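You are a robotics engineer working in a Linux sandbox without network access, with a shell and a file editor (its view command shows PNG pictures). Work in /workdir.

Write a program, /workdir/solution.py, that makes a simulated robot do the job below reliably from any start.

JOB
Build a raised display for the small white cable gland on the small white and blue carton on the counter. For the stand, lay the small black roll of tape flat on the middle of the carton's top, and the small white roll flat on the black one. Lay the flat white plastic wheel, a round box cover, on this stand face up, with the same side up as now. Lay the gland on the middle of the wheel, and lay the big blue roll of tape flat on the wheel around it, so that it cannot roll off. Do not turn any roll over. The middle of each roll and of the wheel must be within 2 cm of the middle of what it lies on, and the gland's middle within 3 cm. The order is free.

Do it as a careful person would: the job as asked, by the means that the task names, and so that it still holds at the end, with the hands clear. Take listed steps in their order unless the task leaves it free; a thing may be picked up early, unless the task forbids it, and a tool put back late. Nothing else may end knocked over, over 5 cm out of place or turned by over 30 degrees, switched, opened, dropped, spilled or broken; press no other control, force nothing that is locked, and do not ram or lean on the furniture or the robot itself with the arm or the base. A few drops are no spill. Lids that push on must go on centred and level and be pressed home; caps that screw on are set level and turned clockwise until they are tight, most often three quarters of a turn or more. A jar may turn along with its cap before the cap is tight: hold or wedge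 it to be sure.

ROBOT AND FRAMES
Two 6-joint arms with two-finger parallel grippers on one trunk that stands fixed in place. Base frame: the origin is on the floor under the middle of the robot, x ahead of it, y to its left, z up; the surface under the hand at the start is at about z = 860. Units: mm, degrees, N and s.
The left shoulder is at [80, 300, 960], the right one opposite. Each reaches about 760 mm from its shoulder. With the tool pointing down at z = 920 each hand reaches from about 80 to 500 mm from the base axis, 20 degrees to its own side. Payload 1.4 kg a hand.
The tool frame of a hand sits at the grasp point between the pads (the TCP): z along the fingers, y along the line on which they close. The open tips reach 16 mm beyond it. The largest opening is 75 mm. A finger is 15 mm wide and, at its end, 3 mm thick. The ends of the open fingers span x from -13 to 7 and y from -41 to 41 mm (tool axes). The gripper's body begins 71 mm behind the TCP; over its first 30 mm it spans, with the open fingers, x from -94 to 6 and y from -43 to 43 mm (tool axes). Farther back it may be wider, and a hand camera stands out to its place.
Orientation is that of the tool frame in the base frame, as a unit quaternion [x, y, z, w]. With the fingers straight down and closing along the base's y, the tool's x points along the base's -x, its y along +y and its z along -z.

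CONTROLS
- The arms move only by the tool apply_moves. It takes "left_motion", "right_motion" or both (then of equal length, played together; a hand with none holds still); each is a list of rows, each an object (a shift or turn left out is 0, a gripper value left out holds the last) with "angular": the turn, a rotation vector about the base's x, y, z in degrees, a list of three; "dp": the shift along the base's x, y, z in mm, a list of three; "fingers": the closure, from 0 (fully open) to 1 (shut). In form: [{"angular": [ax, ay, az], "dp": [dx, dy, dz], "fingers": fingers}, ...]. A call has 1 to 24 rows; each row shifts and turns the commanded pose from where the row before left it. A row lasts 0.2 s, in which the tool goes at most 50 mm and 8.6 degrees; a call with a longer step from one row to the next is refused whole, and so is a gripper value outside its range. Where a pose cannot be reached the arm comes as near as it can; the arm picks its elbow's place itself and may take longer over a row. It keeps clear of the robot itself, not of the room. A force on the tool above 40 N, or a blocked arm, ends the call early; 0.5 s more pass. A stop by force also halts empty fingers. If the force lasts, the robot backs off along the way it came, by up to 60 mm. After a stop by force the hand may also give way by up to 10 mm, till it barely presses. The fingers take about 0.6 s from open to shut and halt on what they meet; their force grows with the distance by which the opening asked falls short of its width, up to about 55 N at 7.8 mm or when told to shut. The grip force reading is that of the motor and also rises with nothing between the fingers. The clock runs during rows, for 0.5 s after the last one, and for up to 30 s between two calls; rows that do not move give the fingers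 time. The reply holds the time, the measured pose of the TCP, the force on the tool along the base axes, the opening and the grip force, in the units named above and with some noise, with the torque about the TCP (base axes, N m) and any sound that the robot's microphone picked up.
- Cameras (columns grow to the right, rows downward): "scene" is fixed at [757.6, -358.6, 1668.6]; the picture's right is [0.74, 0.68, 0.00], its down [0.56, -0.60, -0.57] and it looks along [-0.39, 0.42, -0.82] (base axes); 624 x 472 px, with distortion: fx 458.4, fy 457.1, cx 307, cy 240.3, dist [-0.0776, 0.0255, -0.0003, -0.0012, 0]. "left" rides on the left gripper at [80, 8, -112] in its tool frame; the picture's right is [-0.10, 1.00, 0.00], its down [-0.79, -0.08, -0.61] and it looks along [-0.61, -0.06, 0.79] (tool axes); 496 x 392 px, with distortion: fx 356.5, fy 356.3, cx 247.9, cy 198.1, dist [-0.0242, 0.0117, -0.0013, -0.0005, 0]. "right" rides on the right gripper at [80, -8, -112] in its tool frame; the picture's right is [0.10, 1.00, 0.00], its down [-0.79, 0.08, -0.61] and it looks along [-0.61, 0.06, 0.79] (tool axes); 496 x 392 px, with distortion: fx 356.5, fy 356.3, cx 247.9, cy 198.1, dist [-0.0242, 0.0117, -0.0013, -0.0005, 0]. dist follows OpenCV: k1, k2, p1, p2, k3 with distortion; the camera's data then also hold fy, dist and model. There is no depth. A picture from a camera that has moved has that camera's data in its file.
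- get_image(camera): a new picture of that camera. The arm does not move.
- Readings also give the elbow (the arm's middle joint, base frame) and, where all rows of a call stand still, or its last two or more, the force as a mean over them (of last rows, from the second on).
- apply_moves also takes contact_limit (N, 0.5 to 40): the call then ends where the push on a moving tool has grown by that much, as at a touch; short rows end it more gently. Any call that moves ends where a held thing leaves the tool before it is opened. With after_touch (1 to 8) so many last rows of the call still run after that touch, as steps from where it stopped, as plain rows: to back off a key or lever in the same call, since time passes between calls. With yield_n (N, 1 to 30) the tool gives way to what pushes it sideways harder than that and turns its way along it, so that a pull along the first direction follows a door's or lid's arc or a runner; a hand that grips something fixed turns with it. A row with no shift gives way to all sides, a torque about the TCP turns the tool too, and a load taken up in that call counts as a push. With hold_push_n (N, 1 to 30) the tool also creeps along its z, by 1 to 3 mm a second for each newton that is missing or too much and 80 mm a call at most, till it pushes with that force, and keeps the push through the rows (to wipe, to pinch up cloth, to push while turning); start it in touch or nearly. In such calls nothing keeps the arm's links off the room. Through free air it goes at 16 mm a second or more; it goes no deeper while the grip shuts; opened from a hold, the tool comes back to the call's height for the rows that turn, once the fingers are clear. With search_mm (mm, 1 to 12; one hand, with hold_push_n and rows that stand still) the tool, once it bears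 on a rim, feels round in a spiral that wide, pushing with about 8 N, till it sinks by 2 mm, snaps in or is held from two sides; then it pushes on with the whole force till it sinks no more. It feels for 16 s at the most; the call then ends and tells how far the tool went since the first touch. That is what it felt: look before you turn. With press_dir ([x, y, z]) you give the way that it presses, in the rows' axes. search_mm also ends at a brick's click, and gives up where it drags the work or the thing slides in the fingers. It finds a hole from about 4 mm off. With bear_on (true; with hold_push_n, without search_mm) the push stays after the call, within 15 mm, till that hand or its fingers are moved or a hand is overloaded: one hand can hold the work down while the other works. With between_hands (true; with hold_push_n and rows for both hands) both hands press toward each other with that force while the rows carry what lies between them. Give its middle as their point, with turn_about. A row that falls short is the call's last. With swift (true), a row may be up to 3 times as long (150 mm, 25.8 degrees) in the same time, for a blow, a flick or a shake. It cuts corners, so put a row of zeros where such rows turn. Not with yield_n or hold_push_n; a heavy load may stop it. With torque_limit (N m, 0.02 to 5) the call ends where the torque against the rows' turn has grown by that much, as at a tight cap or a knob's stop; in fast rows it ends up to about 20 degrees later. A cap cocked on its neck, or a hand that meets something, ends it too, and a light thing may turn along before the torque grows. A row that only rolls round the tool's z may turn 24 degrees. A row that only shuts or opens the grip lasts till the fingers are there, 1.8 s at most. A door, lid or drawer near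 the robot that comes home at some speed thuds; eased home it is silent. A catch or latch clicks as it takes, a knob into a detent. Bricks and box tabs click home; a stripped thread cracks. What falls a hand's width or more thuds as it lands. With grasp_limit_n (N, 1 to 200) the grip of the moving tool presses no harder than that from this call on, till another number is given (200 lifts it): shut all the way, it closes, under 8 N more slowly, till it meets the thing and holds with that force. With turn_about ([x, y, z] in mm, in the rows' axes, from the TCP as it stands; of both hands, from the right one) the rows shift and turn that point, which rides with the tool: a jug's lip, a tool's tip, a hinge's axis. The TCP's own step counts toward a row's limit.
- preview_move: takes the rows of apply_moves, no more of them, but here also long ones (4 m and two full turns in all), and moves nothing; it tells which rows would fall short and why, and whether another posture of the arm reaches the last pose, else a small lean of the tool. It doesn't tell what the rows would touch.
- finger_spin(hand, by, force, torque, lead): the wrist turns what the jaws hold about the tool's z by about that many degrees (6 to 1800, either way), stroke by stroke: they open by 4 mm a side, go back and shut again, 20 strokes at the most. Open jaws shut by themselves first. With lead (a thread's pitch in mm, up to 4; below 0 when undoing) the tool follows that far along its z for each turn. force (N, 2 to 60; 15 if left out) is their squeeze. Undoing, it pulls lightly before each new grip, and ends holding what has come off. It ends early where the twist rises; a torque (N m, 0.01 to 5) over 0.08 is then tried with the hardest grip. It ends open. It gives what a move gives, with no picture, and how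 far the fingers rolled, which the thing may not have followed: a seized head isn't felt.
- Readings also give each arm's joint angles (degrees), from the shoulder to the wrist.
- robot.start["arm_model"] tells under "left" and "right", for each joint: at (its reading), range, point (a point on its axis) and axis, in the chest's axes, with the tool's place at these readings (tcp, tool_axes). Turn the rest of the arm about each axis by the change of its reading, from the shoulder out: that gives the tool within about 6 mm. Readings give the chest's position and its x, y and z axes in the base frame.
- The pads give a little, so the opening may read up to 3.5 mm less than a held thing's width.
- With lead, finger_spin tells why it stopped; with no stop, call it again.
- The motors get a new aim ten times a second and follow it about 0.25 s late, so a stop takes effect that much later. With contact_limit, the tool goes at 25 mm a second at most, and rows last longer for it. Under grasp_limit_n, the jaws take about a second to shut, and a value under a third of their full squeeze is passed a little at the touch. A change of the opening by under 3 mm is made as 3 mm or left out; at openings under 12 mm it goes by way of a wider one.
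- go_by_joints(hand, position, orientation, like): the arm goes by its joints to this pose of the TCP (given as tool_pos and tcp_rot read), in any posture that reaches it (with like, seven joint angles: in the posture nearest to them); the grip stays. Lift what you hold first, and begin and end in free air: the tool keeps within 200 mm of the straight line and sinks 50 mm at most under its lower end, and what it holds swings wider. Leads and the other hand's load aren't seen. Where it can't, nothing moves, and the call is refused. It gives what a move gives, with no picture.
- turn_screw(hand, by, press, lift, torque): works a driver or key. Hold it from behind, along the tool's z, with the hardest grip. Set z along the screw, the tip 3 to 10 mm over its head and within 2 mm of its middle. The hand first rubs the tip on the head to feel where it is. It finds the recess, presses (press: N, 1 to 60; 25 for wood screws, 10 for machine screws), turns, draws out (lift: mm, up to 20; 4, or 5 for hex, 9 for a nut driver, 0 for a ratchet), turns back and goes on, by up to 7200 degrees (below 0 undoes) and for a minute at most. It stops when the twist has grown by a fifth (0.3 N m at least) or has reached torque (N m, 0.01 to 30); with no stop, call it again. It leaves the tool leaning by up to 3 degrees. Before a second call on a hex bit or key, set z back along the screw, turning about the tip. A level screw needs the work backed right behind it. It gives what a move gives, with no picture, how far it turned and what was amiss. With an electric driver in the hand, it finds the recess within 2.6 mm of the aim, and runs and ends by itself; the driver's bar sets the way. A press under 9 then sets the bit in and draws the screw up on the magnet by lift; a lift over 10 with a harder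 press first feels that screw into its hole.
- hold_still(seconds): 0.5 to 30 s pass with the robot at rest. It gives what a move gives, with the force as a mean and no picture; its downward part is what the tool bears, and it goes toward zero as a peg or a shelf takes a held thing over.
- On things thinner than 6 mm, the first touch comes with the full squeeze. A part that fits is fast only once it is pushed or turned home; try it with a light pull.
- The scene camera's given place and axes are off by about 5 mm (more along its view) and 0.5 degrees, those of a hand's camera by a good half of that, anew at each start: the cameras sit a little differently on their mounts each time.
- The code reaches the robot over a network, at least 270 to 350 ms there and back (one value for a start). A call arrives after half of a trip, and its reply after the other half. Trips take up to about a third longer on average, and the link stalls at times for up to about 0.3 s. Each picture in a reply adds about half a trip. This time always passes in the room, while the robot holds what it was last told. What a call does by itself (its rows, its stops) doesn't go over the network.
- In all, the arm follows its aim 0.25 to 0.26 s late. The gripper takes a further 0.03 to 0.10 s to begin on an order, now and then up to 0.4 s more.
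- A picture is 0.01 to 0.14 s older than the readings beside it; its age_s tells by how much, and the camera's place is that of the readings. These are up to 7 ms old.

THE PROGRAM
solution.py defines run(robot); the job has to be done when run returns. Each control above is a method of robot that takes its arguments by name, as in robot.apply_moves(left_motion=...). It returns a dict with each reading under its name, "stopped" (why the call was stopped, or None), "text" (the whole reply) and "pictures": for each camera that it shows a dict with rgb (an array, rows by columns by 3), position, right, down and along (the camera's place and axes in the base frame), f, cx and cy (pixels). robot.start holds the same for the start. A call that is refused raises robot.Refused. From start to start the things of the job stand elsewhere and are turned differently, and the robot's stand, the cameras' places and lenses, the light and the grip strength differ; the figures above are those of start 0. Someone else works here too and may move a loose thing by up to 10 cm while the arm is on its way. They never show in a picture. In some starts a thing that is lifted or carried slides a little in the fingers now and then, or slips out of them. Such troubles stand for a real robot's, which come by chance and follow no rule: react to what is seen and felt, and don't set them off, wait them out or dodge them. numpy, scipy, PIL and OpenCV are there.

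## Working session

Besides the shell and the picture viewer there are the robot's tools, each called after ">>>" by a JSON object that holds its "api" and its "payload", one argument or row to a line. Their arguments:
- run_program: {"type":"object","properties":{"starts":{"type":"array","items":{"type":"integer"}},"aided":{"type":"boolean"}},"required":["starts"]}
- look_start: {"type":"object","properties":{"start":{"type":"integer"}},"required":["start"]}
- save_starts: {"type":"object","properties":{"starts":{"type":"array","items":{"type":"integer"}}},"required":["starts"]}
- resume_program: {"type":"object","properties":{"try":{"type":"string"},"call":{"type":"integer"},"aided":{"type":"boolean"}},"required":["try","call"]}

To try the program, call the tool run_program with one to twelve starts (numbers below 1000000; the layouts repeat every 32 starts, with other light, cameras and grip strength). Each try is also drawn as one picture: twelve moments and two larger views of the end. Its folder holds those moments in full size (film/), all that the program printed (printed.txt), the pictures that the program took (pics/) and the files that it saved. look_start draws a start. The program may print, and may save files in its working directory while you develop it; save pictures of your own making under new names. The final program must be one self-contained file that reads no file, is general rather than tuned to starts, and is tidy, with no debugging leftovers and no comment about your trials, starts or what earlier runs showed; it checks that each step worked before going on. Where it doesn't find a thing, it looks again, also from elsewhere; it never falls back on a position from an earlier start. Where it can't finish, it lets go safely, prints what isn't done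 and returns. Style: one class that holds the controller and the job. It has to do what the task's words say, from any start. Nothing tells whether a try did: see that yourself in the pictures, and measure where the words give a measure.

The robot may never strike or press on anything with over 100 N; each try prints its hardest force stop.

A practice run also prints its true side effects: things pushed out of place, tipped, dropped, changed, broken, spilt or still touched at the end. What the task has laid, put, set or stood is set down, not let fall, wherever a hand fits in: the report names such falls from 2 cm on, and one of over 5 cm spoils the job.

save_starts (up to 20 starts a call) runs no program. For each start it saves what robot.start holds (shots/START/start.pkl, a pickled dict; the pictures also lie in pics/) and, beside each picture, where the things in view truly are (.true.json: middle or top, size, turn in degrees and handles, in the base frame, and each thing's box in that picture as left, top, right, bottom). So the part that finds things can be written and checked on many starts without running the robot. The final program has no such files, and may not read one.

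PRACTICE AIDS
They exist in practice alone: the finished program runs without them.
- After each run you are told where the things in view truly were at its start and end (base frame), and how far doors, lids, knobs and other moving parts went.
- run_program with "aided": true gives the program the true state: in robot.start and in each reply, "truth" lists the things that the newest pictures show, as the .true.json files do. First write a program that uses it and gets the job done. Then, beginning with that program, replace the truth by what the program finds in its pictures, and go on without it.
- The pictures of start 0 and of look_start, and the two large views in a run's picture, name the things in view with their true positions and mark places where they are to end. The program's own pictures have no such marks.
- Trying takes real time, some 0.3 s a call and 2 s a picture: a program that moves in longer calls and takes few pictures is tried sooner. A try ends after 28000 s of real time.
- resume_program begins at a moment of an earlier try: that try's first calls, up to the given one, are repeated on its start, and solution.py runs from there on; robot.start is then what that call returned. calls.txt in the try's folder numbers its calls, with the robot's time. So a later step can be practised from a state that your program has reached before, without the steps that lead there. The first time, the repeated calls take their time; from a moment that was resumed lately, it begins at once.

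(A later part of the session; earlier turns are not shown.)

```bash
cd /workdir; cat dev/c_act.py
```

```text
    # ---------------------------------------------------------------- moving

    def held_by(self, arm):
        return next((name for name, thing in self.things.items() if thing.holder == arm), None)

    def grip_on(self, name):
        """The pose of a held thing in the tool frame."""
        return nudge(self.things[name].pose, self.state[self.slot[name]])

    def aim(self, arm, pose, rounds=3):
        """The pose to be read when the tool truly is at this one."""
        reading = pose
        for _ in range(rounds):
            reading = nudge(reading, apart(pose, true_pose(arm, reading, self.state[self.slot[arm]])))
        return reading

    def within_reach(self, arm, pose):
        """The pose, drawn in towards the shoulder and leant as far as the joints demand."""
        inward = -towards(bearing(pose[:3, 3] - shoulder(arm)))
        for _ in range(60):
            joints = joints_for(arm, self.aim(arm, pose, 2))
            if joints[2] > JOINT_LOW[2] + 2:
                break
            pose = shifted(pose, 3.0 * inward)
        if joint_room(joints) >= 0:
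            return pose
        return true_pose(arm, links(arm, np.clip(joints, JOINT_LOW, JOINT_HIGH))[-1], self.state[self.slot[arm]])

    def rows_along(self, arm, commands):
        steps = [apart(after, before) for before, after in zip([self.command[arm]] + commands, commands)]
        return [{'dp': step[:3].tolist(), 'angular': step[3:].tolist()} for step in steps]

    def play(self, arm, commands, gap=None, **options):
        """Runs through the commanded poses, and fails if the arm is stopped or loses what it holds."""
        rows = self.rows_along(arm, commands + commands[-1:])
        if gap is not None:
            rows[0]['fingers'] = float(np.clip(1 - gap / OPEN, 0, 1))
        for first in range(0, len(rows), 24):
            reply = self.robot.apply_moves(**{arm + '_motion': rows[first:first + 24]}, **options)
            self.take_readings(reply)
            self.command[arm] = commands[min(first + 23, len(commands) - 1)]
            name, cut = self.held_by(arm), reply['stopped'] or 'out of reach' in reply['text']
            if cut:
                self.command[arm] = self.reading[arm]
            if name and self.gap[arm] < GRIP[name].held[0]:
                self.lose(name)
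            if cut:
                raise RuntimeError(f"the {arm} arm stopped short: {reply['stopped'] or 'out of reach'}")

    def lose(self, name):
        del self.things[name]
        raise RuntimeError(f'the {name} slipped out of the fingers')

    def steer(self, arm, command, speed, **options):
        """Moves the commanded pose in a straight line, by at most `speed` mm a row."""
        start = self.command[arm]
        step = apart(command, start)
        count = int(max(norm(step[:3]) / speed, norm(step[3:]) / 4.0)) + 1
        self.play(arm, [nudge(start, step * part) for part in np.arange(1, count + 1) / count], **options)

    def glide(self, arm, pose, speed=10.0):
        """A short straight move that carries the arm's present lag along."""
        lead = np.clip(apart(self.command[arm], self.reading[arm]), *LEAD_LIMITS)
        self.steer(arm, nudge(self.aim(arm, pose), lead), speed)

    def rise(self, arm, height, speed=10.0):
        self.steer(arm, self.aim(arm, self.within_reach(arm, shifted(self.hand(arm), height * UP))), speed)

    def settle(self, arm, pose, tolerance=1.2, tries=6, axes=np.ones(6)):
        """Works against the joints' friction till the tool is at the pose; gives the distance that is left."""
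        goal, before = self.aim(arm, pose), None
        for attempt in range(tries + 1):
            error = apart(goal, self.reading[arm]) * axes
            if attempt == tries or (abs(error[:3]).max() < tolerance and norm(error[3:]) < tolerance):
                return norm(error[:3])
            stuck = before is not None and norm(error - before) < 0.3 * norm(error)
            lead = apart(self.command[arm], goal) + (1.3 if stuck else 0.75) * error
            command = nudge(goal, np.clip(lead, *LEAD_LIMITS))
            if joint_room(joints_for(arm, command)) < -4:
                return norm(error[:3])
            self.steer(arm, command, 6.0)
            before = error

    def touch_down(self, arm, pose):
        """Lowers the tool in small steps till it is at the pose or stops following; gives the height that is left."""
        slack = 20.0
        while True:
            error = apart(pose, self.hand(arm))
            if error[2] > -0.5 or slack <= 0:
                return -error[2]
            step = 0.5 * np.clip(error, -3.0, 3.0) * (error[2] < -3.0)
            step[2] = np.clip(error[2], -3.0, -1.5)
            self.steer(arm, nudge(self.command[arm], step), 3.0)
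            sunk = apart(pose, self.hand(arm))[2] - error[2]
            slack = np.clip(-error[2], 4.0, 8.0) if sunk > -0.4 * step[2] else slack + step[2]

    def set_fingers(self, arm, gap, **options):
        self.play(arm, [self.command[arm]] * 4, gap, **options)

    def clearance(self, arm, poses, gap, touched=(), load=None):
        """Per tool pose, the room between the arm and all else. Fingers and load may touch the named things."""
        held = load and load[0]
        others = self.solids(held, *touched) + self.obstacles
        near = np.vstack([(FINGER_POINTS + [0, gap / 2, 0]) * [1, side, 1] for side in (-1, 1)])
        if held:
            shape = SHAPE[held]
            rim = circle(shape.radius, -shape.half, 20) * [1, shape.half / shape.radius if held == GLAND else 1, 1]
            near = np.vstack([near, carry(load[1], np.vstack([rim, rim * [0.5, 0.5, 1]]))])
        balls, radii = [], np.r_[HAND_BALLS[:, 3], 42.0, 42.0, 38.0, 36.0]
        for pose in poses:
            _, elbow, knuckle, wrist, _ = links(arm, joints_for(arm, pose))
            balls.append(np.vstack([carry(pose, HAND_BALLS[:, :3] * [1, SIDE[arm], 1]), wrist, knuckle,
                                    0.75 * knuckle + 0.25 * elbow, (knuckle + elbow) / 2]))
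        room = distance(np.array(balls), self.solids(held) + self.obstacles + [TRUNK]) - radii
        return np.minimum(room.min(1), distance(np.array([carry(pose, near) for pose in poses]), others).min(1))

    def swing(self, arm, start, end):
        """Commanded poses that take the joints evenly from one to the other."""
        first, last = joints_for(arm, start), joints_for(arm, end)
        count = 1
        while True:
            poses = [links(arm, joints)[-1] for joints in np.linspace(first, last, count + 1)]
            steps = np.array([apart(after, before) for before, after in zip(poses, poses[1:])])
            longest = max(norm(steps[:, :3], axis=1).max() / 28.0, norm(steps[:, 3:], axis=1).max() / 6.0)
            if longest <= 1:
                return poses[1:]
            count = max(count + 1, int(count * longest))

    def travel(self, arm, goal, gap=None):
        """Goes to a pose, over all that is in the way."""
        start, name = self.hand(arm), self.held_by(arm)
        load = name and (name, self.grip_on(name))
        upper, error = max(start[2, 3], goal[2, 3]), self.state[self.slot[arm]]
        best, margin = None, -np.inf
        for level in (None, *(upper + extra for extra in (0, 25, 50, 80, 110, 150))):
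            vias = [self.within_reach(arm, shifted(end, (level - end[2, 3]) * UP)) for end in (start, goal)
                    if level and level > end[2, 3] + 5]
            stops = [self.command[arm]] + [self.aim(arm, pose) for pose in vias + [goal]]
            legs = [self.swing(arm, first, last) for first, last in zip(stops, stops[1:])]
            path = [start] + [true_pose(arm, command, error) for leg in legs for command in leg]
            room = self.clearance(arm, path, max(self.gap[arm], gap or 0), load=load)
            ends = [end_room - 3 + 0.25 * np.array([norm(pose[:3, 3] - end[:3, 3]) for pose in path])
                    for end, end_room in ((start, room[0]), (goal, room[-1]))]
            spare = (room - np.minimum(np.minimum(*ends), 28.0)).min()
            if spare > margin + 2:
                best, margin = [command for leg in legs for command in leg + leg[-1:]], spare
            if margin >= 0:
                break
        self.play(arm, best, gap)

    def park(self, arm):
        home = links(arm, PARK)[-1]
        if norm(apart(home, self.reading[arm])) > 30:
            self.travel(arm, true_pose(arm, home, self.state[self.slot[arm]]))

    # ---------------------------------------------------------------- planning

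    def strain(self, arm, poses, gap, touched=(), load=None):
        """The cost of using these tool poses; infinite where one is out of reach or collides."""
        if min(joint_room(joints_for(arm, pose)) for pose in poses) < -14:
            return np.inf
        slack = min(joint_room(joints_for(arm, self.aim(arm, pose, 1))) for pose in poses)
        room = self.clearance(arm, poses, gap, touched, load).min() if slack > 0 else -1.0
        return 0.25 * max(12.0 - slack, 0) + 0.4 * max(14.0 - room, 0) if room > 2.5 else np.inf

    def support_of(self, name):
        floor = self.middle(name)[2] - SHAPE[name].half
        return next((other for other in self.things if other != name and abs(self.top(other) - floor) < 3), EDGE)

    def grips(self, arm, name, pose):
        """Ways to take a thing that lies at this pose: (cost, kind of grip, tool pose in the thing's frame)."""
        shape, ahead = SHAPE[name], bearing(pose[:3, 3] - shoulder(arm))
        if name == WHEEL:
            for heading, pitch, around, roll in product(range(-75, 76, 15), (8, 15, 22, 28, 34), range(-30, 31, 10), (-90, 90)):
                if abs(heading - around) <= 45 and abs(heading - ahead) <= 50 and heading * roll <= 0:
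                    rim = pose[:3, 3] - shape.radius * towards(around) - shape.half * UP
                    tcp = rim + attitude(heading, pitch) @ [-5.0 - 0.42 * pitch, 0.0, WHEEL_BITE - 16.0]
                    cost = 0.1 * pitch + 0.02 * abs(heading - around) + 0.02 * abs(heading - ahead)
                    yield cost, (pitch, roll, heading - around), inv(pose) @ frame(tcp, attitude(heading, pitch, roll))
            return
        headings = ahead + np.array([0, 8, -8, 18, -18, 30, -30, 45, -45, 60, -60])
        if name == GLAND:
            headings = bearing(pose[:, 0]) + np.array([0, 12, -12, 180, 192, 168])
        for heading, pitch in product(headings, (15, 20, 25, 29, 32, 35, 37, 39, 42, 45, 50, 56, 64, 75)):
            sin, cos = np.sin(np.radians(pitch)), np.cos(np.radians(pitch))
            axes, tip = attitude(heading, pitch), 16 * sin + 6 * cos
            cost = 0.12 * abs(pitch - 45) + 0.03 * abs((heading - ahead + 180) % 360 - 180)
            if name == BLUE:
                low = np.interp(pitch, (20, 38), (12.0, 6.0))
                along = ((2 * shape.half - low - tip + 8.0 / cos) * cos / sin - 16.0) / 2
                ways = [(along, side * (shape.radius + shape.bore) / 2) for side in (-1, 1)] if pitch > 18 else []
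            else:
                low, ways = 4.5, [(-6.0, 0.0), (8.0, 0.0)][:2 if name == GLAND else 1]
                cost += 3.0 * abs(axes[:, 1] @ pose[:3, 0]) / 0.2 if name == GLAND else 0.0
            for along, across in ways:
                tcp = pose[:3, 3] + along * towards(heading) + across * axes[:, 1] + (low + tip - shape.half) * UP
                yield cost + 0.5 * (name == GLAND and along > 0), (pitch, along, across), inv(pose) @ frame(tcp, axes)

    def way_out(self, name, tool):
        """The poses by which the open hand leaves a thing; it comes to it the other way round."""
        if name == WHEEL:
            tool = shifted(tool, -(WHEEL_BITE + 13.0) * tool[:3, 2])
            return [tool, shifted(tool, HOVER * UP)]
        return [shifted(tool, 0.7 * HOVER * UP)]

    def grip_cost(self, arm, name, tool, support):
        poses = [tool] + self.way_out(name, tool)
        if name == WHEEL:
            return self.strain(arm, poses, GRIP[name].opening, [name]) + self.strain(arm, [tool], 24.0, [name])
        return self.strain(arm, poses, GRIP[name].opening, [support] + [name] * (name != BLUE))

    def laying_pose(self, arm, name, grip, spot, style):
        """The tool pose at which a thing, held like this, comes down on a spot."""
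        (veer, lean, lift, short), shape = style, SHAPE[name]
        ahead, level = bearing(spot - shoulder(arm)), inv(grip)
        height = shape.half + lift + 0.8 * shape.radius * abs(np.sin(np.radians(lean)))
        axes = turn(z=ahead + veer) @ turn(y=-lean) @ turn(z=-bearing(level[:, 2]))
        return frame(spot + height * UP - short * towards(ahead), axes) @ level

    def best_laying(self, arm, name, grip, spot, base):
        """The cost and the style (veer, lean, height of release, way short of the spot) of the best way to lay it."""
        best, most = (np.inf, None), GRIP[name].lean
        gap = min(OPEN, np.mean(GRIP[name].held) + GRIP[name].release)
        styles = product((0, 8, -8, 18, -18, 30, -30, 45, -45), range(-min(most, 6), most + 1, 3),
                         (0.0, 4.0, 8.0) if name == GLAND else (0.0,), (0.0,) if name == GLAND else (0.0, 5.0))
        for cost, style in sorted((np.abs(style) @ [0.03, 0.45, 0.5, 0.5], style) for style in styles):
            if cost >= best[0]:
                break
            tool = self.laying_pose(arm, name, grip, spot, style)
            poses = [tool, shifted(tool, 0.7 * HOVER * UP)] + self.way_out(name, tool)[:name == WHEEL]
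            cost += self.strain(arm, poses, gap, [base], (name, grip))
            best = (cost, style) if cost < best[0] else best
        return best

    def place_for(self, name):
        """The spot on the stand where a thing belongs: its base's middle, drawn a little towards the carton's."""
        middle = self.middle(BLUE if name == GLAND else BASE_OF[name])
        if name != GLAND and CARTON in self.things:
            middle = middle + np.clip(0.6 * (self.middle(CARTON) - middle), -4.0, 4.0)
        return np.r_[middle[:2], self.top(BASE_OF[name])]

    def ways_to_move(self, name, spot, base, arms=SIDE, known=None):
        """Grips by which one arm takes a thing from where it lies to a spot, cheapest first: (cost, arm, grip)."""
        pose, support, ways = self.pose(name), self.support_of(name), []
        known = {} if known is None else known
        options = sorted(((cost, arm, kind, tool) for arm in arms for cost, kind, tool in self.grips(arm, name, pose)),
                         key=lambda option: option[0])
        for cost, arm, kind, tool in options:
            if ways and name != WHEEL and cost >= min(way[0] for way in ways):
                break
            if known.get((arm, kind), 0.0) < np.inf:
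                cost += self.grip_cost(arm, name, pose @ tool, support)
                if cost < np.inf and (arm, kind) not in known:
                    known[arm, kind] = self.best_laying(arm, name, inv(tool), spot, base)[0]
                if cost + known.get((arm, kind), 0.0) < np.inf:
                    ways.append((cost + known[arm, kind], arm, tool))
        return sorted(ways, key=lambda way: way[0])

    def suppose(self, name, place, question):
        """Answers a question as if the thing lay at this place on the counter, pointing away from the robot."""
        kept = self.things[name], self.state.copy(), self.cover.copy()
        self.believe_lying(name, place, 0.0, COUNTER, 1.0)
        try:
            return question()
        finally:
            self.things[name], self.state, self.cover = kept

    def plan(self, name):
        """The arm and the grip for a thing's next move, and a spot on the counter if it has to go there first."""
        goal, known = self.place_for(name), {}
        ways = self.ways_to_move(name, goal, BASE_OF[name], known=known)
        best = (*ways[0], None) if ways else (np.inf,)
        if best[0] > DETOUR + 5 and not (ways and name in self.handled):
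            edge, radius, direct = self.middle(EDGE)[0], SHAPE[name].radius, best[0]
            spots = np.array([(edge + radius + x, y, COUNTER + 3.0)
                              for x, y in product((20, 55, 100, 160), range(-330, 331, 30))])
            room = np.minimum(self.room_for(name, spots), distance(spots, self.obstacles) - radius)
            for spot in sorted(spots[room > 22.0] - 3.0 * UP, key=lambda spot: abs(spot[1]) + 0.3 * spot[0])[:40]:
                onward = self.suppose(name, spot, lambda: self.ways_to_move(name, goal, BASE_OF[name], known=known))
                there = self.ways_to_move(name, spot, EDGE) if onward and DETOUR + onward[0][0] < best[0] else []
                if there and DETOUR + onward[0][0] + there[0][0] < best[0]:
                    best = (DETOUR + onward[0][0] + there[0][0], *there[0][1:], spot)
                if best[0] < min(direct, DETOUR + 14):
                    break
        if best[0] == np.inf:
            raise RuntimeError(f'no way was found to move the {name}')
        return best[1:]

    def plan_pinch(self):
        """(cost, arm, grip) of the best pinch on the wheel's overhanging rim that keeps clear of the robot itself."""
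        for cost, arm, tool in self.ways_to_move(WHEEL, self.place_for(WHEEL), BASE_OF[WHEEL])[:25]:
            pinch = self.pose(WHEEL) @ tool
            before, above = self.way_out(WHEEL, pinch)
            high = joints_for(arm, self.aim(arm, shifted(above, 70.0 * UP)))
            path = [links(arm, joints)[-1] for joints in np.linspace(joints_for(arm, self.command[arm]), high, 9)[1:]]
            path += [self.aim(arm, shifted(pose, [-4.0, 0.0, -7.0])) for pose in (above, before, pinch)]
            if 'fall short' not in self.robot.preview_move(**{arm + '_motion': self.rows_along(arm, path)})['text']:
                return cost, arm, tool
        return np.inf, None, None

    def inset(self):
        """How far the wheel's middle lies inside the counter's edge."""
        return carry(inv(self.pose(EDGE)), self.middle(WHEEL))[0]

    def hook_pose(self, wheel, heading, pitch):
        """The tool pose with both fingertips just above the counter and against the far rim of a wheel at this place."""
        axes = attitude(heading, pitch)
        reach = np.sqrt(SHAPE[WHEEL].radius ** 2 - GRIP[WHEEL].opening ** 2 / 4) + 3.0
        height = COUNTER + 1.0 - (FINGER_POINTS @ axes[2]).min()
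        return frame(np.r_[(wheel + reach * towards(heading))[:2], height], axes)

    def plan_pull(self):
        """The arm, heading and pitch with which to draw the wheel to the counter's edge."""
        wheel, best = self.middle(WHEEL), (np.inf,)
        for heading in (0, 12, -12, 24, -24, 36, -36, 50, -50, 62, -62):
            end = wheel - (self.inset() - WHEEL_INSET) / np.cos(np.radians(heading)) * towards(heading)
            path = np.linspace(wheel, end, 8)
            room = np.minimum(self.room_for(WHEEL, path), distance(path, self.obstacles) - SHAPE[WHEEL].radius)
            if 0.1 * abs(heading) > best[0] - 5 or room[1:].min() < min(room[0], 5.0):
                continue
            pulls = []
            for arm, pitch in product(SIDE, (80, 72, 64, 56, 48, 42)):
                poses = [self.hook_pose(place, heading, pitch) for place in (wheel + 11.0 * towards(heading), *path[3::2])]
                poses += [shifted(pose, HOVER * UP) for pose in (poses[0], poses[-1])]
                cost = self.strain(arm, poses, GRIP[WHEEL].opening, [WHEEL, EDGE]) + 0.1 * (80 - pitch + abs(heading))
                pulls.append((cost + 0.02 * abs(bearing(wheel - shoulder(arm)) - heading), arm, heading, pitch))
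            if min(pulls)[0] < best[0]:
                best = min(best, (min(pulls)[0] + self.suppose(WHEEL, end, self.plan_pinch)[0], *min(pulls)[1:]))
        if best[0] == np.inf:
            raise RuntimeError("no way was found to draw the wheel to the counter's edge")
        return best[1:]
```

```bash
cd /workdir; cat dev/d_job.py; cat dev/z_dbg.py; cat dev/mk.sh dev/brief.sh dev/ed.py
```

```text
    # ---------------------------------------------------------------- looking around

    def peer(self, arm, point, headings=None):
        """Looks at a point of the counter with a hand's camera, from well above everything."""
        ahead = bearing(point - shoulder(arm))
        for (away, pitch), heading in product(((170, 65), (200, 55), (260, 48), (330, 42), (220, 75)),
                                              headings or (ahead, ahead + 25, ahead - 25)):
            axes = attitude(heading, pitch)
            pose = frame(np.r_[point[:2], COUNTER] - away * axes[:, 2], axes)
            if joint_room(joints_for(arm, self.aim(arm, pose))) > 3 and self.clearance(arm, [pose], OPEN)[0] > 45:
                self.travel(arm, pose, OPEN)
                self.look(arm)
                return

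    def present(self, name):
        """Whether a thing was seen at its last look, or bears one that was."""
        return name in self.things and (self.things[name].sure or any(
            base == name and self.offset(upper) < 40.0 and self.present(upper) for upper, base in BASE_OF.items()))

    def missing(self):
        return [name for name in SEARCH_ORDER if not self.present(name)]

    def calibrate(self):
        """Shows each hand's camera the things and the counter's edge, which teaches the filter that arm's errors."""
        for arm in SIDE:
            plain = [self.middle(name) for name in (BLACK, WHITE, BLUE) if name in self.things]
            for point in sorted(plain, key=lambda point: norm(point - shoulder(arm)))[:2]:
                self.peer(arm, point)
            if CARTON in self.things:
                self.peer(arm, self.middle(CARTON))
            if EDGE in self.things:
                y = self.middle(WHEEL)[1] if WHEEL in self.things else 0.0
                self.peer(arm, np.array([self.middle(EDGE)[0] + 55.0, y, COUNTER]), [-90 * SIDE[arm], -80 * SIDE[arm]])
            self.park(arm)

    def search_at(self, point):
        arm, other = ('left', 'right') if point[1] >= 0 else ('right', 'left')
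        self.park(other)
        self.peer(arm, point)

    def overview(self):
        for arm in SIDE:
            self.park(arm)
        view = self.look('scene')
        if EDGE in self.things:
            self.map_obstacles(view)

    def survey(self):
        """Looks from above with the arms out of the way, then with the hands' cameras for whatever isn't seen."""
        self.overview()
        if not self.calibrated:
            self.calibrated = True
            self.calibrate()
        for name in [*reversed(BASE_OF), CARTON]:
            if name in self.things and not self.present(name):
                self.search_at(self.middle(name))
                if not self.present(name):
                    del self.things[name]
                    self.overview()
        edge = self.middle(EDGE)[0] if EDGE in self.things else 400.0
        for y, x in product((160, 330, 0, -160, -330), (220, 70, 340)):
            if self.missing():
                self.search_at(np.array([edge + x, y, COUNTER]))
        for arm in SIDE:
            self.park(arm)

    def confirm(self, arm, name, planned):
        """Looks at the thing under the hand; gives the motion that takes its planned pose to where it is seen."""
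        if name not in self.look(arm).seen and name not in self.look('scene').seen:
            self.things[name].sure = False
            raise RuntimeError(f"the {name} wasn't seen under the hand")
        now = self.pose(name)
        spin = (bearing(now[:, 0]) - bearing(planned[:, 0]) + 90.0) % 180.0 - 90.0
        if norm(now[:3, 3] - planned[:3, 3]) > 14.0 or abs(spin) > 15.0:
            raise RuntimeError(f"the {name} wasn't where it had been seen")
        return frame(now[:3, 3], turn(z=spin)) @ frame(-planned[:3, 3])

    # ---------------------------------------------------------------- handling

    def go_exactly(self, arm, pose, speed=8.0, **options):
        self.glide(arm, pose, speed)
        return self.settle(arm, pose, **options)

    def hover(self, arm, pose, height, gap=None):
        above = self.within_reach(arm, shifted(pose, height * UP))
        self.travel(arm, above, gap)
        self.settle(arm, above, tolerance=2.5, tries=3)

    def leave(self, arm, name):
        """Takes the open hand away from a thing."""
        if name == WHEEL:
            tool = self.hand(arm)
            self.glide(arm, shifted(tool, -(WHEEL_BITE + 25.0) * tool[:3, 2]), 6.0)
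        self.rise(arm, 30.0, 6.0)
        self.rise(arm, 30.0)

    def squeezed(self, arm, name):
        """The pose in the tool frame that a thing takes as the pads close on it."""
        grip, pad = inv(self.hand(arm)) @ self.pose(name), np.array([0.0, 0.0, 8.0])
        if name == WHEEL:
            pad = min(carry(grip, circle(SHAPE[name].radius, -SHAPE[name].half, 72)), key=norm)
        axis = grip[:3, 0 if name == GLAND else 2]
        wanted = axis * ([0, 1, 0] if name == WHEEL else [1, 0, 1])
        grip = frame(pad, turn(*np.degrees(np.cross(axis, wanted / norm(wanted))))) @ frame(-pad) @ grip
        grip[1, 3] = np.sign(grip[1, 3]) * (SHAPE[name].radius - self.gap[arm] / 2 - 1.0) if name == BLUE else 0.0
        return grip

    def pick(self, arm, name, grip):
        """Takes a thing, checks that it is held and lifts it. Gives the tool pose at which it was taken."""
        planned, how = self.pose(name), GRIP[name]
        start = self.way_out(name, planned @ grip)[0] if name == WHEEL else planned @ grip
        self.hover(arm, start, HOVER + (10.0 if name == WHEEL else 0.0), how.opening)
        tool = self.confirm(arm, name, planned) @ planned @ grip
        if name == WHEEL:
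            self.go_exactly(arm, self.way_out(name, tool)[0], tolerance=2.0)
            tool = self.confirm(arm, name, planned) @ planned @ grip
        else:
            self.go_exactly(arm, shifted(tool, (2 * SHAPE[name].half - 2.0) * UP))
        self.handled.add(name)
        try:
            if self.go_exactly(arm, tool, 6.0) > 7.0:
                raise RuntimeError(f"the fingers didn't get round the {name}")
            self.set_fingers(arm, 0.0, grasp_limit_n=how.force)
            if not how.held[0] < self.gap[arm] < how.held[1]:
                raise RuntimeError(f"the fingers didn't close on the {name}")
        except RuntimeError:
            self.set_fingers(arm, how.opening)
            self.believe_lying(name, self.middle(name), bearing(self.pose(name)[:, 0]), planned[2, 3] - SHAPE[name].half, 6.0)
            self.leave(arm, name)
            raise
        shift = 4.0 if name == WHEEL else 2.0
        self.believe(name, self.squeezed(arm, name), [shift, 1.0, shift, 2.0, 2.0, 2.0], arm)
        self.rise(arm, 45.0, 7.0)
        return tool

    def check_load(self, arm, name):
        """Measures how the thing sits in the fingers, since it may have slid; names all that was seen meanwhile."""
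        slot = self.slot[name]
        self.cover[slot, slot] += np.square([2.0, 0.4, 2.0, 1.0, 2.0, 1.0])
        return self.look('scene').seen | self.look(arm).seen

    def release(self, arm, name, floor):
        pose = self.pose(name)
        self.believe_lying(name, pose[:3, 3], bearing(pose[:, 0]), floor, 3.0)
        self.set_fingers(arm, min(OPEN, self.gap[arm] + GRIP[name].release))
        self.leave(arm, name)
        self.look(arm)

    def lay(self, arm, name, spot=None):
        """Sets the held thing down in its place on the stand, or on a given spot of the counter."""
        base = BASE_OF[name] if spot is None else EDGE
        high, low = (42.0, 29.0) if name == GLAND and spot is None else (30.0, 11.0)

        def target():
            return self.place_for(name) if spot is None else spot

        def tool_pose():
            return self.laying_pose(arm, name, self.grip_on(name), target(), style)

        ready = False
        for attempt in range(4):
            style = self.best_laying(arm, name, self.grip_on(name), target(), base)[1]
            if style is None:
                raise RuntimeError(f"the {name} can't be set down the way it is held")
            if ready and norm(apart(shifted(tool_pose(), high * UP), self.hand(arm))[:2]) < 25.0:
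                break
            self.hover(arm, tool_pose(), high + 15.0 * (attempt > 0 and not ready))
            seen = self.check_load(arm, name)
            stand = {CARTON} | {other for other in BASE_OF if self.offset(other) < np.inf}
            ready = spot is not None or (self.present(base) and bool(seen & stand))
        else:
            raise RuntimeError(f"the {base} wasn't seen under the {name}")
        self.go_exactly(arm, self.within_reach(arm, shifted(tool_pose(), low * UP)))
        self.check_load(arm, name)
        if not self.present(base) or norm(apart(tool_pose(), self.hand(arm))[:2]) > 20.0:
            raise RuntimeError(f"the {base} wasn't where it had been seen")
        tool = tool_pose()
        for height in (low, low / 2) if low > 20.0 else (low,):
            self.go_exactly(arm, self.within_reach(arm, shifted(tool, height * UP)), 5.0, tolerance=1.5, tries=4)
        self.touch_down(arm, shifted(tool, -0.5 * UP))
        self.release(arm, name, target()[2])

    def drag(self, arm, tool, heading, pitch):
        """Slides the fingertips lightly over the counter from this pose, stroke by stroke, with the wheel before them."""
        back, hook = towards(heading), self.hook_pose(np.zeros(3), heading, pitch)[:3, 3]
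        self.glide(arm, shifted(tool, -3.0 * UP), 4.0)
        lead = apart(self.command[arm], self.aim(arm, tool))
        for _ in range(16):
            left = (self.inset() - WHEEL_INSET) / back[0]
            if left < 2.0:
                return
            lead[2] = max(lead[2] - np.clip(self.hand(arm)[2, 3] - tool[2, 3] - 1.0, 0.0, 3.0), -14.0)
            self.steer(arm, nudge(self.aim(arm, tool), lead), 4.0)
            tool = shifted(tool, -back * min(0.8 * left + 1.0, 30.0))
            self.steer(arm, nudge(self.aim(arm, tool), lead), 4.0)
            hooked = self.hand(arm)[:3, 3] - hook
            pushed = min((hooked - self.middle(WHEEL)) @ back, 0.0)
            self.believe_lying(WHEEL, self.middle(WHEEL) + pushed * back, 0.0, COUNTER, 4.0)
            if WHEEL not in self.look(arm).seen and WHEEL not in self.look('scene').seen:
                raise RuntimeError("the wheel wasn't seen at the fingers")
            if (hooked - self.middle(WHEEL)) @ back < -8.0 or norm(apart(tool, self.hand(arm))[:2]) > 30.0:
                break
        raise RuntimeError("the wheel didn't follow the fingers")

    def pull_wheel(self):
        """Draws the wheel to the counter's edge, till its rim stands out far enough to be pinched."""
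        arm, heading, pitch = self.plan_pull()
        planned, back = self.pose(WHEEL), towards(heading)
        self.hover(arm, self.hook_pose(planned[:3, 3] + 11.0 * back, heading, pitch), HOVER, GRIP[WHEEL].opening)
        self.confirm(arm, WHEEL, planned)
        tool = self.hook_pose(self.middle(WHEEL) + 11.0 * back, heading, pitch)
        try:
            self.go_exactly(arm, shifted(tool, 9.0 * UP), tolerance=2.0, tries=3)
            self.drag(arm, tool, heading, pitch)
        finally:
            eased = shifted(self.hand(arm), 12.0 * back)
            self.steer(arm, self.aim(arm, eased), 6.0)
            self.steer(arm, self.aim(arm, shifted(eased, 50.0 * UP)), 8.0)
            self.believe_lying(WHEEL, self.middle(WHEEL), 0.0, COUNTER, 2.5)
        self.look(arm)

    def advance(self, name):
        """Makes the next move towards having the thing in its place."""
        if name != WHEEL:
            arm, grip, spot = self.plan(name)
        elif self.support_of(WHEEL) == EDGE and self.inset() > WHEEL_INSET + 6.0:
            return self.pull_wheel()
        else:
            (_, arm, grip), spot = self.plan_pinch(), None
            if arm is None:
                raise RuntimeError('no way was found to pinch the wheel')
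        floor = self.top(self.support_of(name))
        taken = self.pick(arm, name, grip)
        try:
            self.lay(arm, name, spot)
        except RuntimeError:
            if self.held_by(arm):
                self.hover(arm, taken, HOVER)
                self.go_exactly(arm, taken, 5.0, tolerance=2.0, tries=3)
                self.release(arm, name, floor)
            raise

    # ---------------------------------------------------------------- the job

    def offset(self, name):
        """How far a thing's middle is from that of its base; infinite if it doesn't lie on it."""
        base = BASE_OF[name]
        if name not in self.things or base not in self.things or self.things[name].holder:
            return np.inf
        if abs(self.middle(name)[2] - SHAPE[name].half - self.top(base)) > 3.0:
            return np.inf
        return norm((self.middle(name) - self.middle(base))[:2])

    def undone(self):
        """The things that aren't in place, lowest first. The top one is held to a closer measure."""
        placed = [name for name in BASE_OF if self.offset(name) < np.inf]
        limits = {name: 30.0 if name == GLAND else 15.0 if placed[-1:] == [name] else 20.0 for name in BASE_OF}
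        return [name for name in BASE_OF if self.offset(name) > limits[name]]

    def clear_hands(self):
        for arm in SIDE:
            if self.hand(arm)[2, 3] < COUNTER + 130.0 and not self.held_by(arm):
                self.rise(arm, COUNTER + 140.0 - self.hand(arm)[2, 3], 15.0)

    def build(self):
        setbacks = 0
        for _ in range(24):
            try:
                self.clear_hands()
                self.survey()
                todo = self.undone()
                if not todo or setbacks >= 8:
                    break
                lost = [name for name in self.missing() if name in (EDGE, todo[0], BASE_OF[todo[0]])]
                if lost:
                    setbacks += 3
                    raise RuntimeError(f"the {lost[0]} wasn't found")
                if any(BASE_OF[name] == todo[0] and self.offset(name) < np.inf for name in BASE_OF):
                    break
                self.advance(todo[0])
            except (RuntimeError, self.robot.Refused) as trouble:
                setbacks += 1
                print(f'Setback: {trouble}.')
        for name in self.undone():
            print(f'Not done: the {name} is not in its place on the {BASE_OF[name]}.')
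        if not self.undone():
            print('Done. Off the middle: ' + ', '.join(f'{name} {self.offset(name):.0f} mm' for name in BASE_OF) + '.')


def run(robot):
    DisplayBuilder(robot).build()


import pickle, time, copy, traceback
import builtins
_out = open('detail.txt', 'w', buffering=1)
def print(*a, **k):
    builtins.print(*a, file=_out)
    if str(a[0]).startswith(('Setback', 'Not done', 'Done', 'end t', 'Traceback')): builtins.print(*a)
np.set_printoptions(precision=1, suppress=True, linewidth=220)
SHORT = {CARTON: 'ca', BLACK: 'bk', WHITE: 'wt', WHEEL: 'wh', BLUE: 'bu', GLAND: 'gl', EDGE: 'ed', 'left': 'fi', 'right': 'fi'}
class Tap:
    def __init__(s, r): s.r = r; s.start = r.start; s.Refused = r.Refused; s.last = None; s.t = 0; s.calls = 0; s.truth = r.start.get('truth')
    def __getattr__(s, k):
        def f(**kw):
            o = getattr(s.r, k)(**kw); s.calls += 1; s.t = o.get('time_s', s.t)
            if k == 'get_image': s.last = o['pictures'][kw['camera']]; s.truth = o.get('truth')
            if k == 'preview_move' and 'fall short' in o['text']: print('    preview:', o['text'][:160].replace('\n', ' '))
            if k == 'apply_moves':
                odd = [l for l in o['text'].split('\n') if not l.startswith(('left_', 'right_', 'chest', 'time_s')) and 'joints allow' not in l and 'so far' not in l]
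                if odd: print('    !!', s.calls, odd)
            return o
        return f
class Debug(DisplayBuilder):
    log = []; fits = {}
    def true_of(s, n):
        T = s.robot.truth
        if not T or n == EDGE: return None
        key = {CARTON: 'network plug box', BLUE: 'masking tape', WHEEL: 'white junction box cover', GLAND: 'cable gland'}.get(n, 'insulating tape')
        c = [np.array(t['centre'], float) for t in T if t['name'] == key]
        if not c: return None
        c = min(c, key=lambda c: norm(c - s.middle(n)))
        nut = [np.array(t['centre'], float) for t in T if t['name'] == 'gland nut']
        if n == GLAND and nut: c = c + (nut[0] - c) * 7.5 / 30
        return c
    def fit(s, view, name):
        f = super().fit(view, name)
        if f and f.score > (s.fits.get(name) or (-9,))[0]: s.fits[name] = (f.score, f.share)
        return f
    def follow(s, view, name):
        s.fits.pop(name, None)
        r = super().follow(view, name); s.done[name] = s.fits.get(name); return r
    def look(s, camera):
        s.done = {}; s.fits.clear(); pre = copy.deepcopy({k: v for k, v in s.__dict__.items() if k not in ('robot', 'done')}); t0 = time.process_time()
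        v = super().look(camera)
        s.log.append((camera, s.robot.last, pre, s.robot.truth)); out = []
        for n in SEARCH_ORDER:
            f = s.done.get(n) or (s.fits.get(n) if n in v.seen else None)
            if f or n in v.seen:
                t = s.true_of(n) if n in s.things else None
                out.append(SHORT[n] + ('+' if n in v.seen else '-') + (f'{f[0]:.2f}/{f[1]:.1f}'.replace('0.', '.') if f else '') + ('' if t is None or n not in v.seen else '(%.0f,%.0f,%.0f)' % tuple(s.middle(n) - t)))
        print(f'  #{len(s.log)-1} c{s.robot.calls} {camera[0]}', *out, f'{time.process_time()-t0:.1f}s'); return v
    def settle(s, arm, pose, **k):
        c = s.robot.calls; e0 = apart(s.hand(arm), pose)[:3]; r = super().settle(arm, pose, **k)
        print(f'     settle z{pose[2,3]:.0f} {e0} n{s.robot.calls-c} {apart(s.hand(arm), pose)} lead{apart(s.command[arm], s.reading[arm])[:3]}'); return r
    def pick(s, arm, name, grip):
        T = s.pose(name) @ grip; print(f'PICK c{s.robot.calls} t{s.robot.t:.0f} {name} {arm} at {s.middle(name)} h{bearing(T[:,2]):.0f} p{-np.degrees(np.arcsin(T[2,2])):.0f}')
        r = super().pick(arm, name, grip); print('     gap', s.gap[arm], 'grip', s.grip_on(name)[:3, 3]); return r
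    def touch_down(s, arm, pose):
        c = s.robot.calls; r = super().touch_down(arm, pose); print(f'     touch n{s.robot.calls-c} {apart(s.hand(arm), pose)} lead{apart(s.command[arm], s.reading[arm])[:3]}'); return r
    def check_load(s, arm, name):
        r = super().check_load(arm, name); print('     load', s.gap[arm], s.state[s.slot[name]], 'sd', np.sqrt(np.diag(s.cover)[s.slot[name]])); return r
    def release(s, arm, name, floor):
        T = s.hand(arm); print(f'RELEASE c{s.robot.calls} {name} at {s.middle(name)} h{bearing(T[:,2]):.0f} p{-np.degrees(np.arcsin(T[2,2])):.0f}'); super().release(arm, name, floor)
    def plan_pull(s):
        r = super().plan_pull(); print(f'PULL c{s.robot.calls}', r, 'inset %.0f' % s.inset(), 'edge', s.middle(EDGE), bearing(s.pose(EDGE)[:, 0])); return r
    def steer(s, arm, command, speed, **k):
        super().steer(arm, command, speed, **k)
        if s.dragging: print('       drag', s.hand(arm)[:3, 3], 'lead', apart(s.command[arm], s.reading[arm])[:3], 'inset %.0f' % s.inset())
    dragging = False
    def drag(s, *a):
        s.dragging = True
        try: super().drag(*a)
        finally: s.dragging = False
    def plan_pinch(s):
        r = super().plan_pinch(); print('   pinch', r[:2], 'inset %.0f' % s.inset()); return r
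    def map_obstacles(s, v):
        super().map_obstacles(v); print('   obst', [(inv(o[1])[:2, 3].astype(int).tolist(), np.array(o[2]).astype(int).tolist()) for o in s.obstacles])
def run(robot):
    b = Debug(Tap(robot))
    try: b.build()
    except Exception: print('Traceback', traceback.format_exc()[-900:])
    finally:
        plain = lambda pre: {**pre, 'things': {n: vars(t) for n, t in pre['things'].items()}}
        pickle.dump([(c, p, plain(pre), t) for c, p, pre, t in b.log], open('log.pkl', 'wb'))
        print('end t%.0f calls %d cpu %.0f' % (b.robot.t, b.robot.calls, time.process_time()))
#!/bin/sh
cd /workdir; cat dev/a_geo.py dev/b_see.py dev/c_act.py dev/d_job.py > dev/core.py
if [ "$1" = clean ]; then cp dev/core.py solution.py; else cat dev/core.py dev/z_dbg.py > solution.py; fi
python -c "import ast;ast.parse(open('/workdir/solution.py').read())" && wc -l solution.py
#!/bin/sh
# brief.sh RUN : the steps of one try
grep "PICK\|PULL\|RELEASE\|Setback\|!!\|Not done\|Done\|Trace" /workdir/runs/$1/detail.txt | cut -c1-${2:-150}
def sub(f,a,b):
    f='/workdir/dev/'+f; s=open(f).read(); assert s.count(a)==1,(f,a[:60],s.count(a)); open(f,'w').write(s.replace(a,b))
def method(f,name,new):
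    """replace a whole method"""
    import re
    f='/workdir/dev/'+f; s=open(f).read()
    m=re.search(r'^    def %s\(.*?(?=^    def |^    # -----|^def |\Z)'%name,s,re.S|re.M); assert m,name
    tail=re.search(r'\n*$',m.group(0)).group(0)
    open(f,'w').write(s[:m.start()]+(new.strip('\n')+tail if new.strip() else '')+s[m.end():])
```

```bash
cd /workdir; ls runs/014_start10; dev/brief.sh 014_start10; awk '/PICK.*gland/{p=1} p' runs/014_start10/detail.txt | cut -c1-220
```

```text
calls.txt
detail.txt
film
film.png
log.pkl
pics
printed.txt
solution.py
PICK c26 t72 black roll left at [451.5  25.5 869.6] h-35 p45
Setback: the black roll wasn't where it had been seen.
PICK c34 t92 black roll right at [526.4   1.1 869.5] h33 p42
RELEASE c70 black roll at [575.5  92.3 932.2] h37 p42
PICK c77 t166 white roll left at [469.1 180.6 869.6] h-16 p45
RELEASE c112 white roll at [577.2  89.2 949.4] h-22 p44
PULL c120 ('right', 0, 72) inset 79 edge [377.9   0.  860. ] 0.5455046751161172
PICK c149 t282 wheel right at [ 400.2 -113.9  863.5] h0 p22
RELEASE c172 wheel at [575.4  89.7 962.1] h37 p0
PICK c180 t346 blue roll right at [ 677.3 -256.6  872.3] h4 p37
RELEASE c220 blue roll at [575.4  90.3 978.7] h55 p37
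PICK c227 t426 gland left at [595.5 211.1 868.9] h4 p45
RELEASE c266 gland at [581.   88.4 993.4] h-22 p42
Done. Off the middle: black roll 2 mm, white roll 5 mm, wheel 5 mm, blue roll 4 mm, gland 13 mm.
PICK c227 t426 gland left at [595.5 211.1 868.9] h4 p45
     settle z915 [-3.6  0.5  4.8] n1 [-0.7  0.7  1.1  0.   0.4  0.2] lead[ 3.3 -1.1 -4.5]
  #47 c230 l ca+.59/.4(-13,10,-0) gl+.69/.9(-20,10,-0) 0.4s
     settle z896 [ 4.  -1.  -4.2] n2 [ 0.5 -0.   0.5  0.1 -0.3 -0.2] lead[-4.1  0.3  4.9]
     settle z880 [-3.7  1.   5.6] n6 [-0.7  0.5 -3.6  0.1  0.4  0.1] lead[-1.   0.   2.4]
     gap 18.5 grip [10.4  0.   0.3]
     settle z1024 [-0.3  1.  11.6] n3 [-0.4 -0.1 -2.8 -0.  -0.  -0.1] lead[-0.9 -0.9  9.4]
  #48 c248 s ed+.88/.7 bu+.76/.5(-13,11,1) ca+.73/.4(-13,10,-0) wh+.78/.5(-13,11,1) 0.3s
  #49 c249 l bu+.89/.8(-13,11,1) gl+.66/1.0(-22,14,1) 0.4s
     load 18.5 [ 2.3  0.7 -1.   1.6  1.6  1.3] sd [0.9 0.4 1.4 1.6 0.4 1.6]
     settle z1012 [-0.9  1.6  2.6] n2 [ 0.6 -0.5  1.1  0.  -0.4 -0. ] lead[-1.1 -1.5  5.5]
  #50 c253 s ed+.86/.7 bu+.74/.5(-13,11,1) ca+.74/.4(-13,10,-0) wh+.76/.5(-13,11,1) 0.3s
  #51 c254 l bu+.91/.8(-13,11,1) gl+.75/1.0(-24,15,2) 0.4s
     load 18.5 [ 3.5  0.7 -3.   1.6  2.6  1.3] sd [0.9 0.4 1.3 1.7 0.4 1.8]
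     settle z1012 [-1.1  1.  -1.8] n1 [-0.5 -0.  -1.   0.1  0.  -0.1] lead[ 0.1 -2.3  7.9]
     settle z997 [ 4.3 -1.8  8.9] n4 [-0.1  0.   8.2  0.1 -0.  -0. ] lead[ -6.3  -0.1 -18.2]
     touch n5 [ 3.8 -2.2 19.7 -0.4 -1.   0.1] lead[-14.4   4.8 -29.9]
RELEASE c266 gland at [581.   88.4 993.4] h-22 p42
  #52 c270 l bu+.78/.5(-10,12,1) gl-.46/.3 0.3s
  #53 c273 s ed+.99/1.0 bu+.83/1.0(-11,12,1) ca+.75/.4(-13,11,-0) wh+.78/.4(-12,10,1) gl+.67/.7(-27,11,-18) 0.4s
   obst [([800, 97], [36, 126, 36]), ([602, -386], [34, 77, 34])]
Done. Off the middle: black roll 2 mm, white roll 5 mm, wheel 5 mm, blue roll 4 mm, gland 13 mm.
end t506 calls 273 cpu 34
```

```bash
cd /workdir; cat dev/ov.py dev/dbgfit.py dev/replay.py
```

```text
"""overlay: python dev/ov.py RUN idx idx ... -> viz/ov.png"""
import sys,pickle,copy; sys.path.insert(0,'/workdir/dev')
from core import *
np.set_printoptions(precision=1,suppress=True,linewidth=200)
def load(run): return pickle.load(open(f'/workdir/runs/{run}/log.pkl','rb'))
def rebuild(entry):
    cam,pic,pre,truth=entry
    b=DisplayBuilder.__new__(DisplayBuilder); b.__dict__.update(copy.deepcopy(pre))
    b.things={n:Record(**t) for n,t in b.things.items()}
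    class R:
        def get_image(s,camera): return {'pictures':{camera:pic}}
    b.robot=R(); return b
def draw(b,v,pic,S=2,marks=True):
    im=cv2.resize(pic['rgb'][...,::-1].copy(),None,fx=S,fy=S,interpolation=cv2.INTER_CUBIC)
    if not marks: return im
    C=inv(b.camera(v))
    def dots(P,c):
        for p in project(v,carry(C,P)): cv2.circle(im,(int((p[0]+.5)*S),int((p[1]+.5)*S)),1,c,-1)
    for n in b.things:
        m=b.model(v,n)
        if m: dots(carry(b.pose(n),m.points),(0,200,0) if n in v.seen else (0,0,255))
    if v.camera in SIDE:
        m=b.model(v,v.camera)
        if m: dots(carry(b.hand(v.camera),m.points),(0,255,255))
        dots(carry(b.hand(v.camera),np.vstack([(FINGER_POINTS+[0,b.gap[v.camera]/2,0])*[1,s,1] for s in(-1,1)])),(255,0,255))
    return im
if __name__=='__main__':
    L=load(sys.argv[1]);ims=[]
    for a in sys.argv[2:]:
        marks=not a.endswith('n');i=int(a.rstrip('n'))
        b=rebuild(L[i]);v=b.look(L[i][0]);im=draw(b,v,L[i][1],2,marks);cv2.putText(im,a,(5,25),0,.8,(0,0,255),2)
        ims.append(cv2.resize(im,(992,784),interpolation=cv2.INTER_AREA))
    if len(ims)%2 and len(ims)>1: ims.append(ims[0]*0)
    out=ims[0] if len(ims)==1 else np.vstack([np.hstack(ims[i:i+2]) for i in range(0,len(ims),2)])
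    cv2.imwrite('/workdir/viz/ov.png',out)
import sys; sys.path.insert(0,'/workdir/dev')
from ov import *
import core
L=load(sys.argv[1]);name={'bu':BLUE,'wh':WHEEL,'gl':GLAND,'bk':BLACK,'wt':WHITE,'ca':CARTON}[sys.argv[2]];ims=[]
al=core.align
def align2(view,model,pose,step,mean,cover,spans):
    r=al(view,model,pose,step,mean,cover,spans);print('     align',step,'->',r[0],'sup %.2f'%r[2],'surprise %.1f'%((r[0]-mean)@np.linalg.solve(cover,r[0]-mean)));global last;last=(model,pose,r[0]);return r
core.align=align2
for a in sys.argv[3:]:
    i=int(a);b=rebuild(L[i]);v=make_view(L[i][0],L[i][1]);print(i,'sd',np.sqrt(np.diag(b.cover)[b.slot[name]]))
    f=b.fit(v,name);print(' score %.2f'%f.score,f.state[b.slot[name]])
    model,pose,step=last;P=nudge(pose,step);S=2
    im=cv2.resize(L[i][1]['rgb'][...,::-1].copy(),None,fx=S,fy=S,interpolation=cv2.INTER_CUBIC)
    px,n,_=curve_pixels(v,model,P);w,c=nearest_edges(v,px,n,3.)
    for p,ww,cc in zip(px,w,c): cv2.circle(im,(int((p[0]+.5)*S),int((p[1]+.5)*S)),2,(0,255,0) if cc>.5 and abs(ww)<2 else (0,255,255) if cc>.5 else (0,0,255),-1)
    fp=project(v,carry(P,model.faces));col=sample(v.colours[SHAPE[name].colour],fp)
    for p,cc in zip(fp,col): cv2.drawMarker(im,(int((p[0]+.5)*S),int((p[1]+.5)*S)),(255,255,255) if cc>.5 else (255,0,255),0,7)
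    print(' colour',col.mean());ims.append(cv2.resize(im,(992,784),interpolation=cv2.INTER_AREA))
if len(ims)%2 and len(ims)>1: ims.append(ims[0]*0)
cv2.imwrite('/workdir/viz/ov.png',ims[0] if len(ims)==1 else np.vstack([np.hstack(ims[i:i+2]) for i in range(0,len(ims),2)]))
import sys; sys.path.insert(0,'/workdir/dev')
from ov import *
import time
SHORT = {CARTON: 'ca', BLACK: 'bk', WHITE: 'wt', WHEEL: 'wh', BLUE: 'bu', GLAND: 'gl', EDGE: 'ed'}
def true_of(s,T,n):
    if not T or n == EDGE: return None
    key = {CARTON: 'network plug box', BLUE: 'masking tape', WHEEL: 'white junction box cover', GLAND: 'cable gland'}.get(n, 'insulating tape')
    c = [np.array(t['centre'], float) for t in T if t['name'] == key]
    if not c: return None
    c = min(c, key=lambda c: norm(c - s.middle(n)))
    nut = [np.array(t['centre'], float) for t in T if t['name'] == 'gland nut']
    return c + (nut[0] - c) * 7.5 / 30 if n == GLAND and nut else c
if __name__=='__main__':
  L=load(sys.argv[1]);F=DisplayBuilder.fit
  for i in range(int(sys.argv[2]),min(len(L),int(sys.argv[3])+1)):
    b=rebuild(L[i]);sc={}
    def fit(view,name):
        f=F(b,view,name)
        if f: sc[name]=max(sc.get(name,(-9,)),(f.score,f.share))
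        return f
    b.fit=fit;t=time.time();v=b.look(L[i][0]);out=[]
    for n in SEARCH_ORDER:
        if n in sc:
            T=true_of(b,L[i][3],n) if n in v.seen else None
            out.append(SHORT[n]+'-+'[n in v.seen]+('%.2f/%.1f'%sc[n]).replace('0.','.')+('' if T is None else '(%.0f,%.0f,%.0f)'%tuple(b.middle(n)-T)))
    print(i,L[i][0][0],*out,'%.1fs'%(time.time()-t))
```

```bash
cd /workdir; python dev/ov.py 014_start10 47 49 51 52
```

```text
(no output)
```

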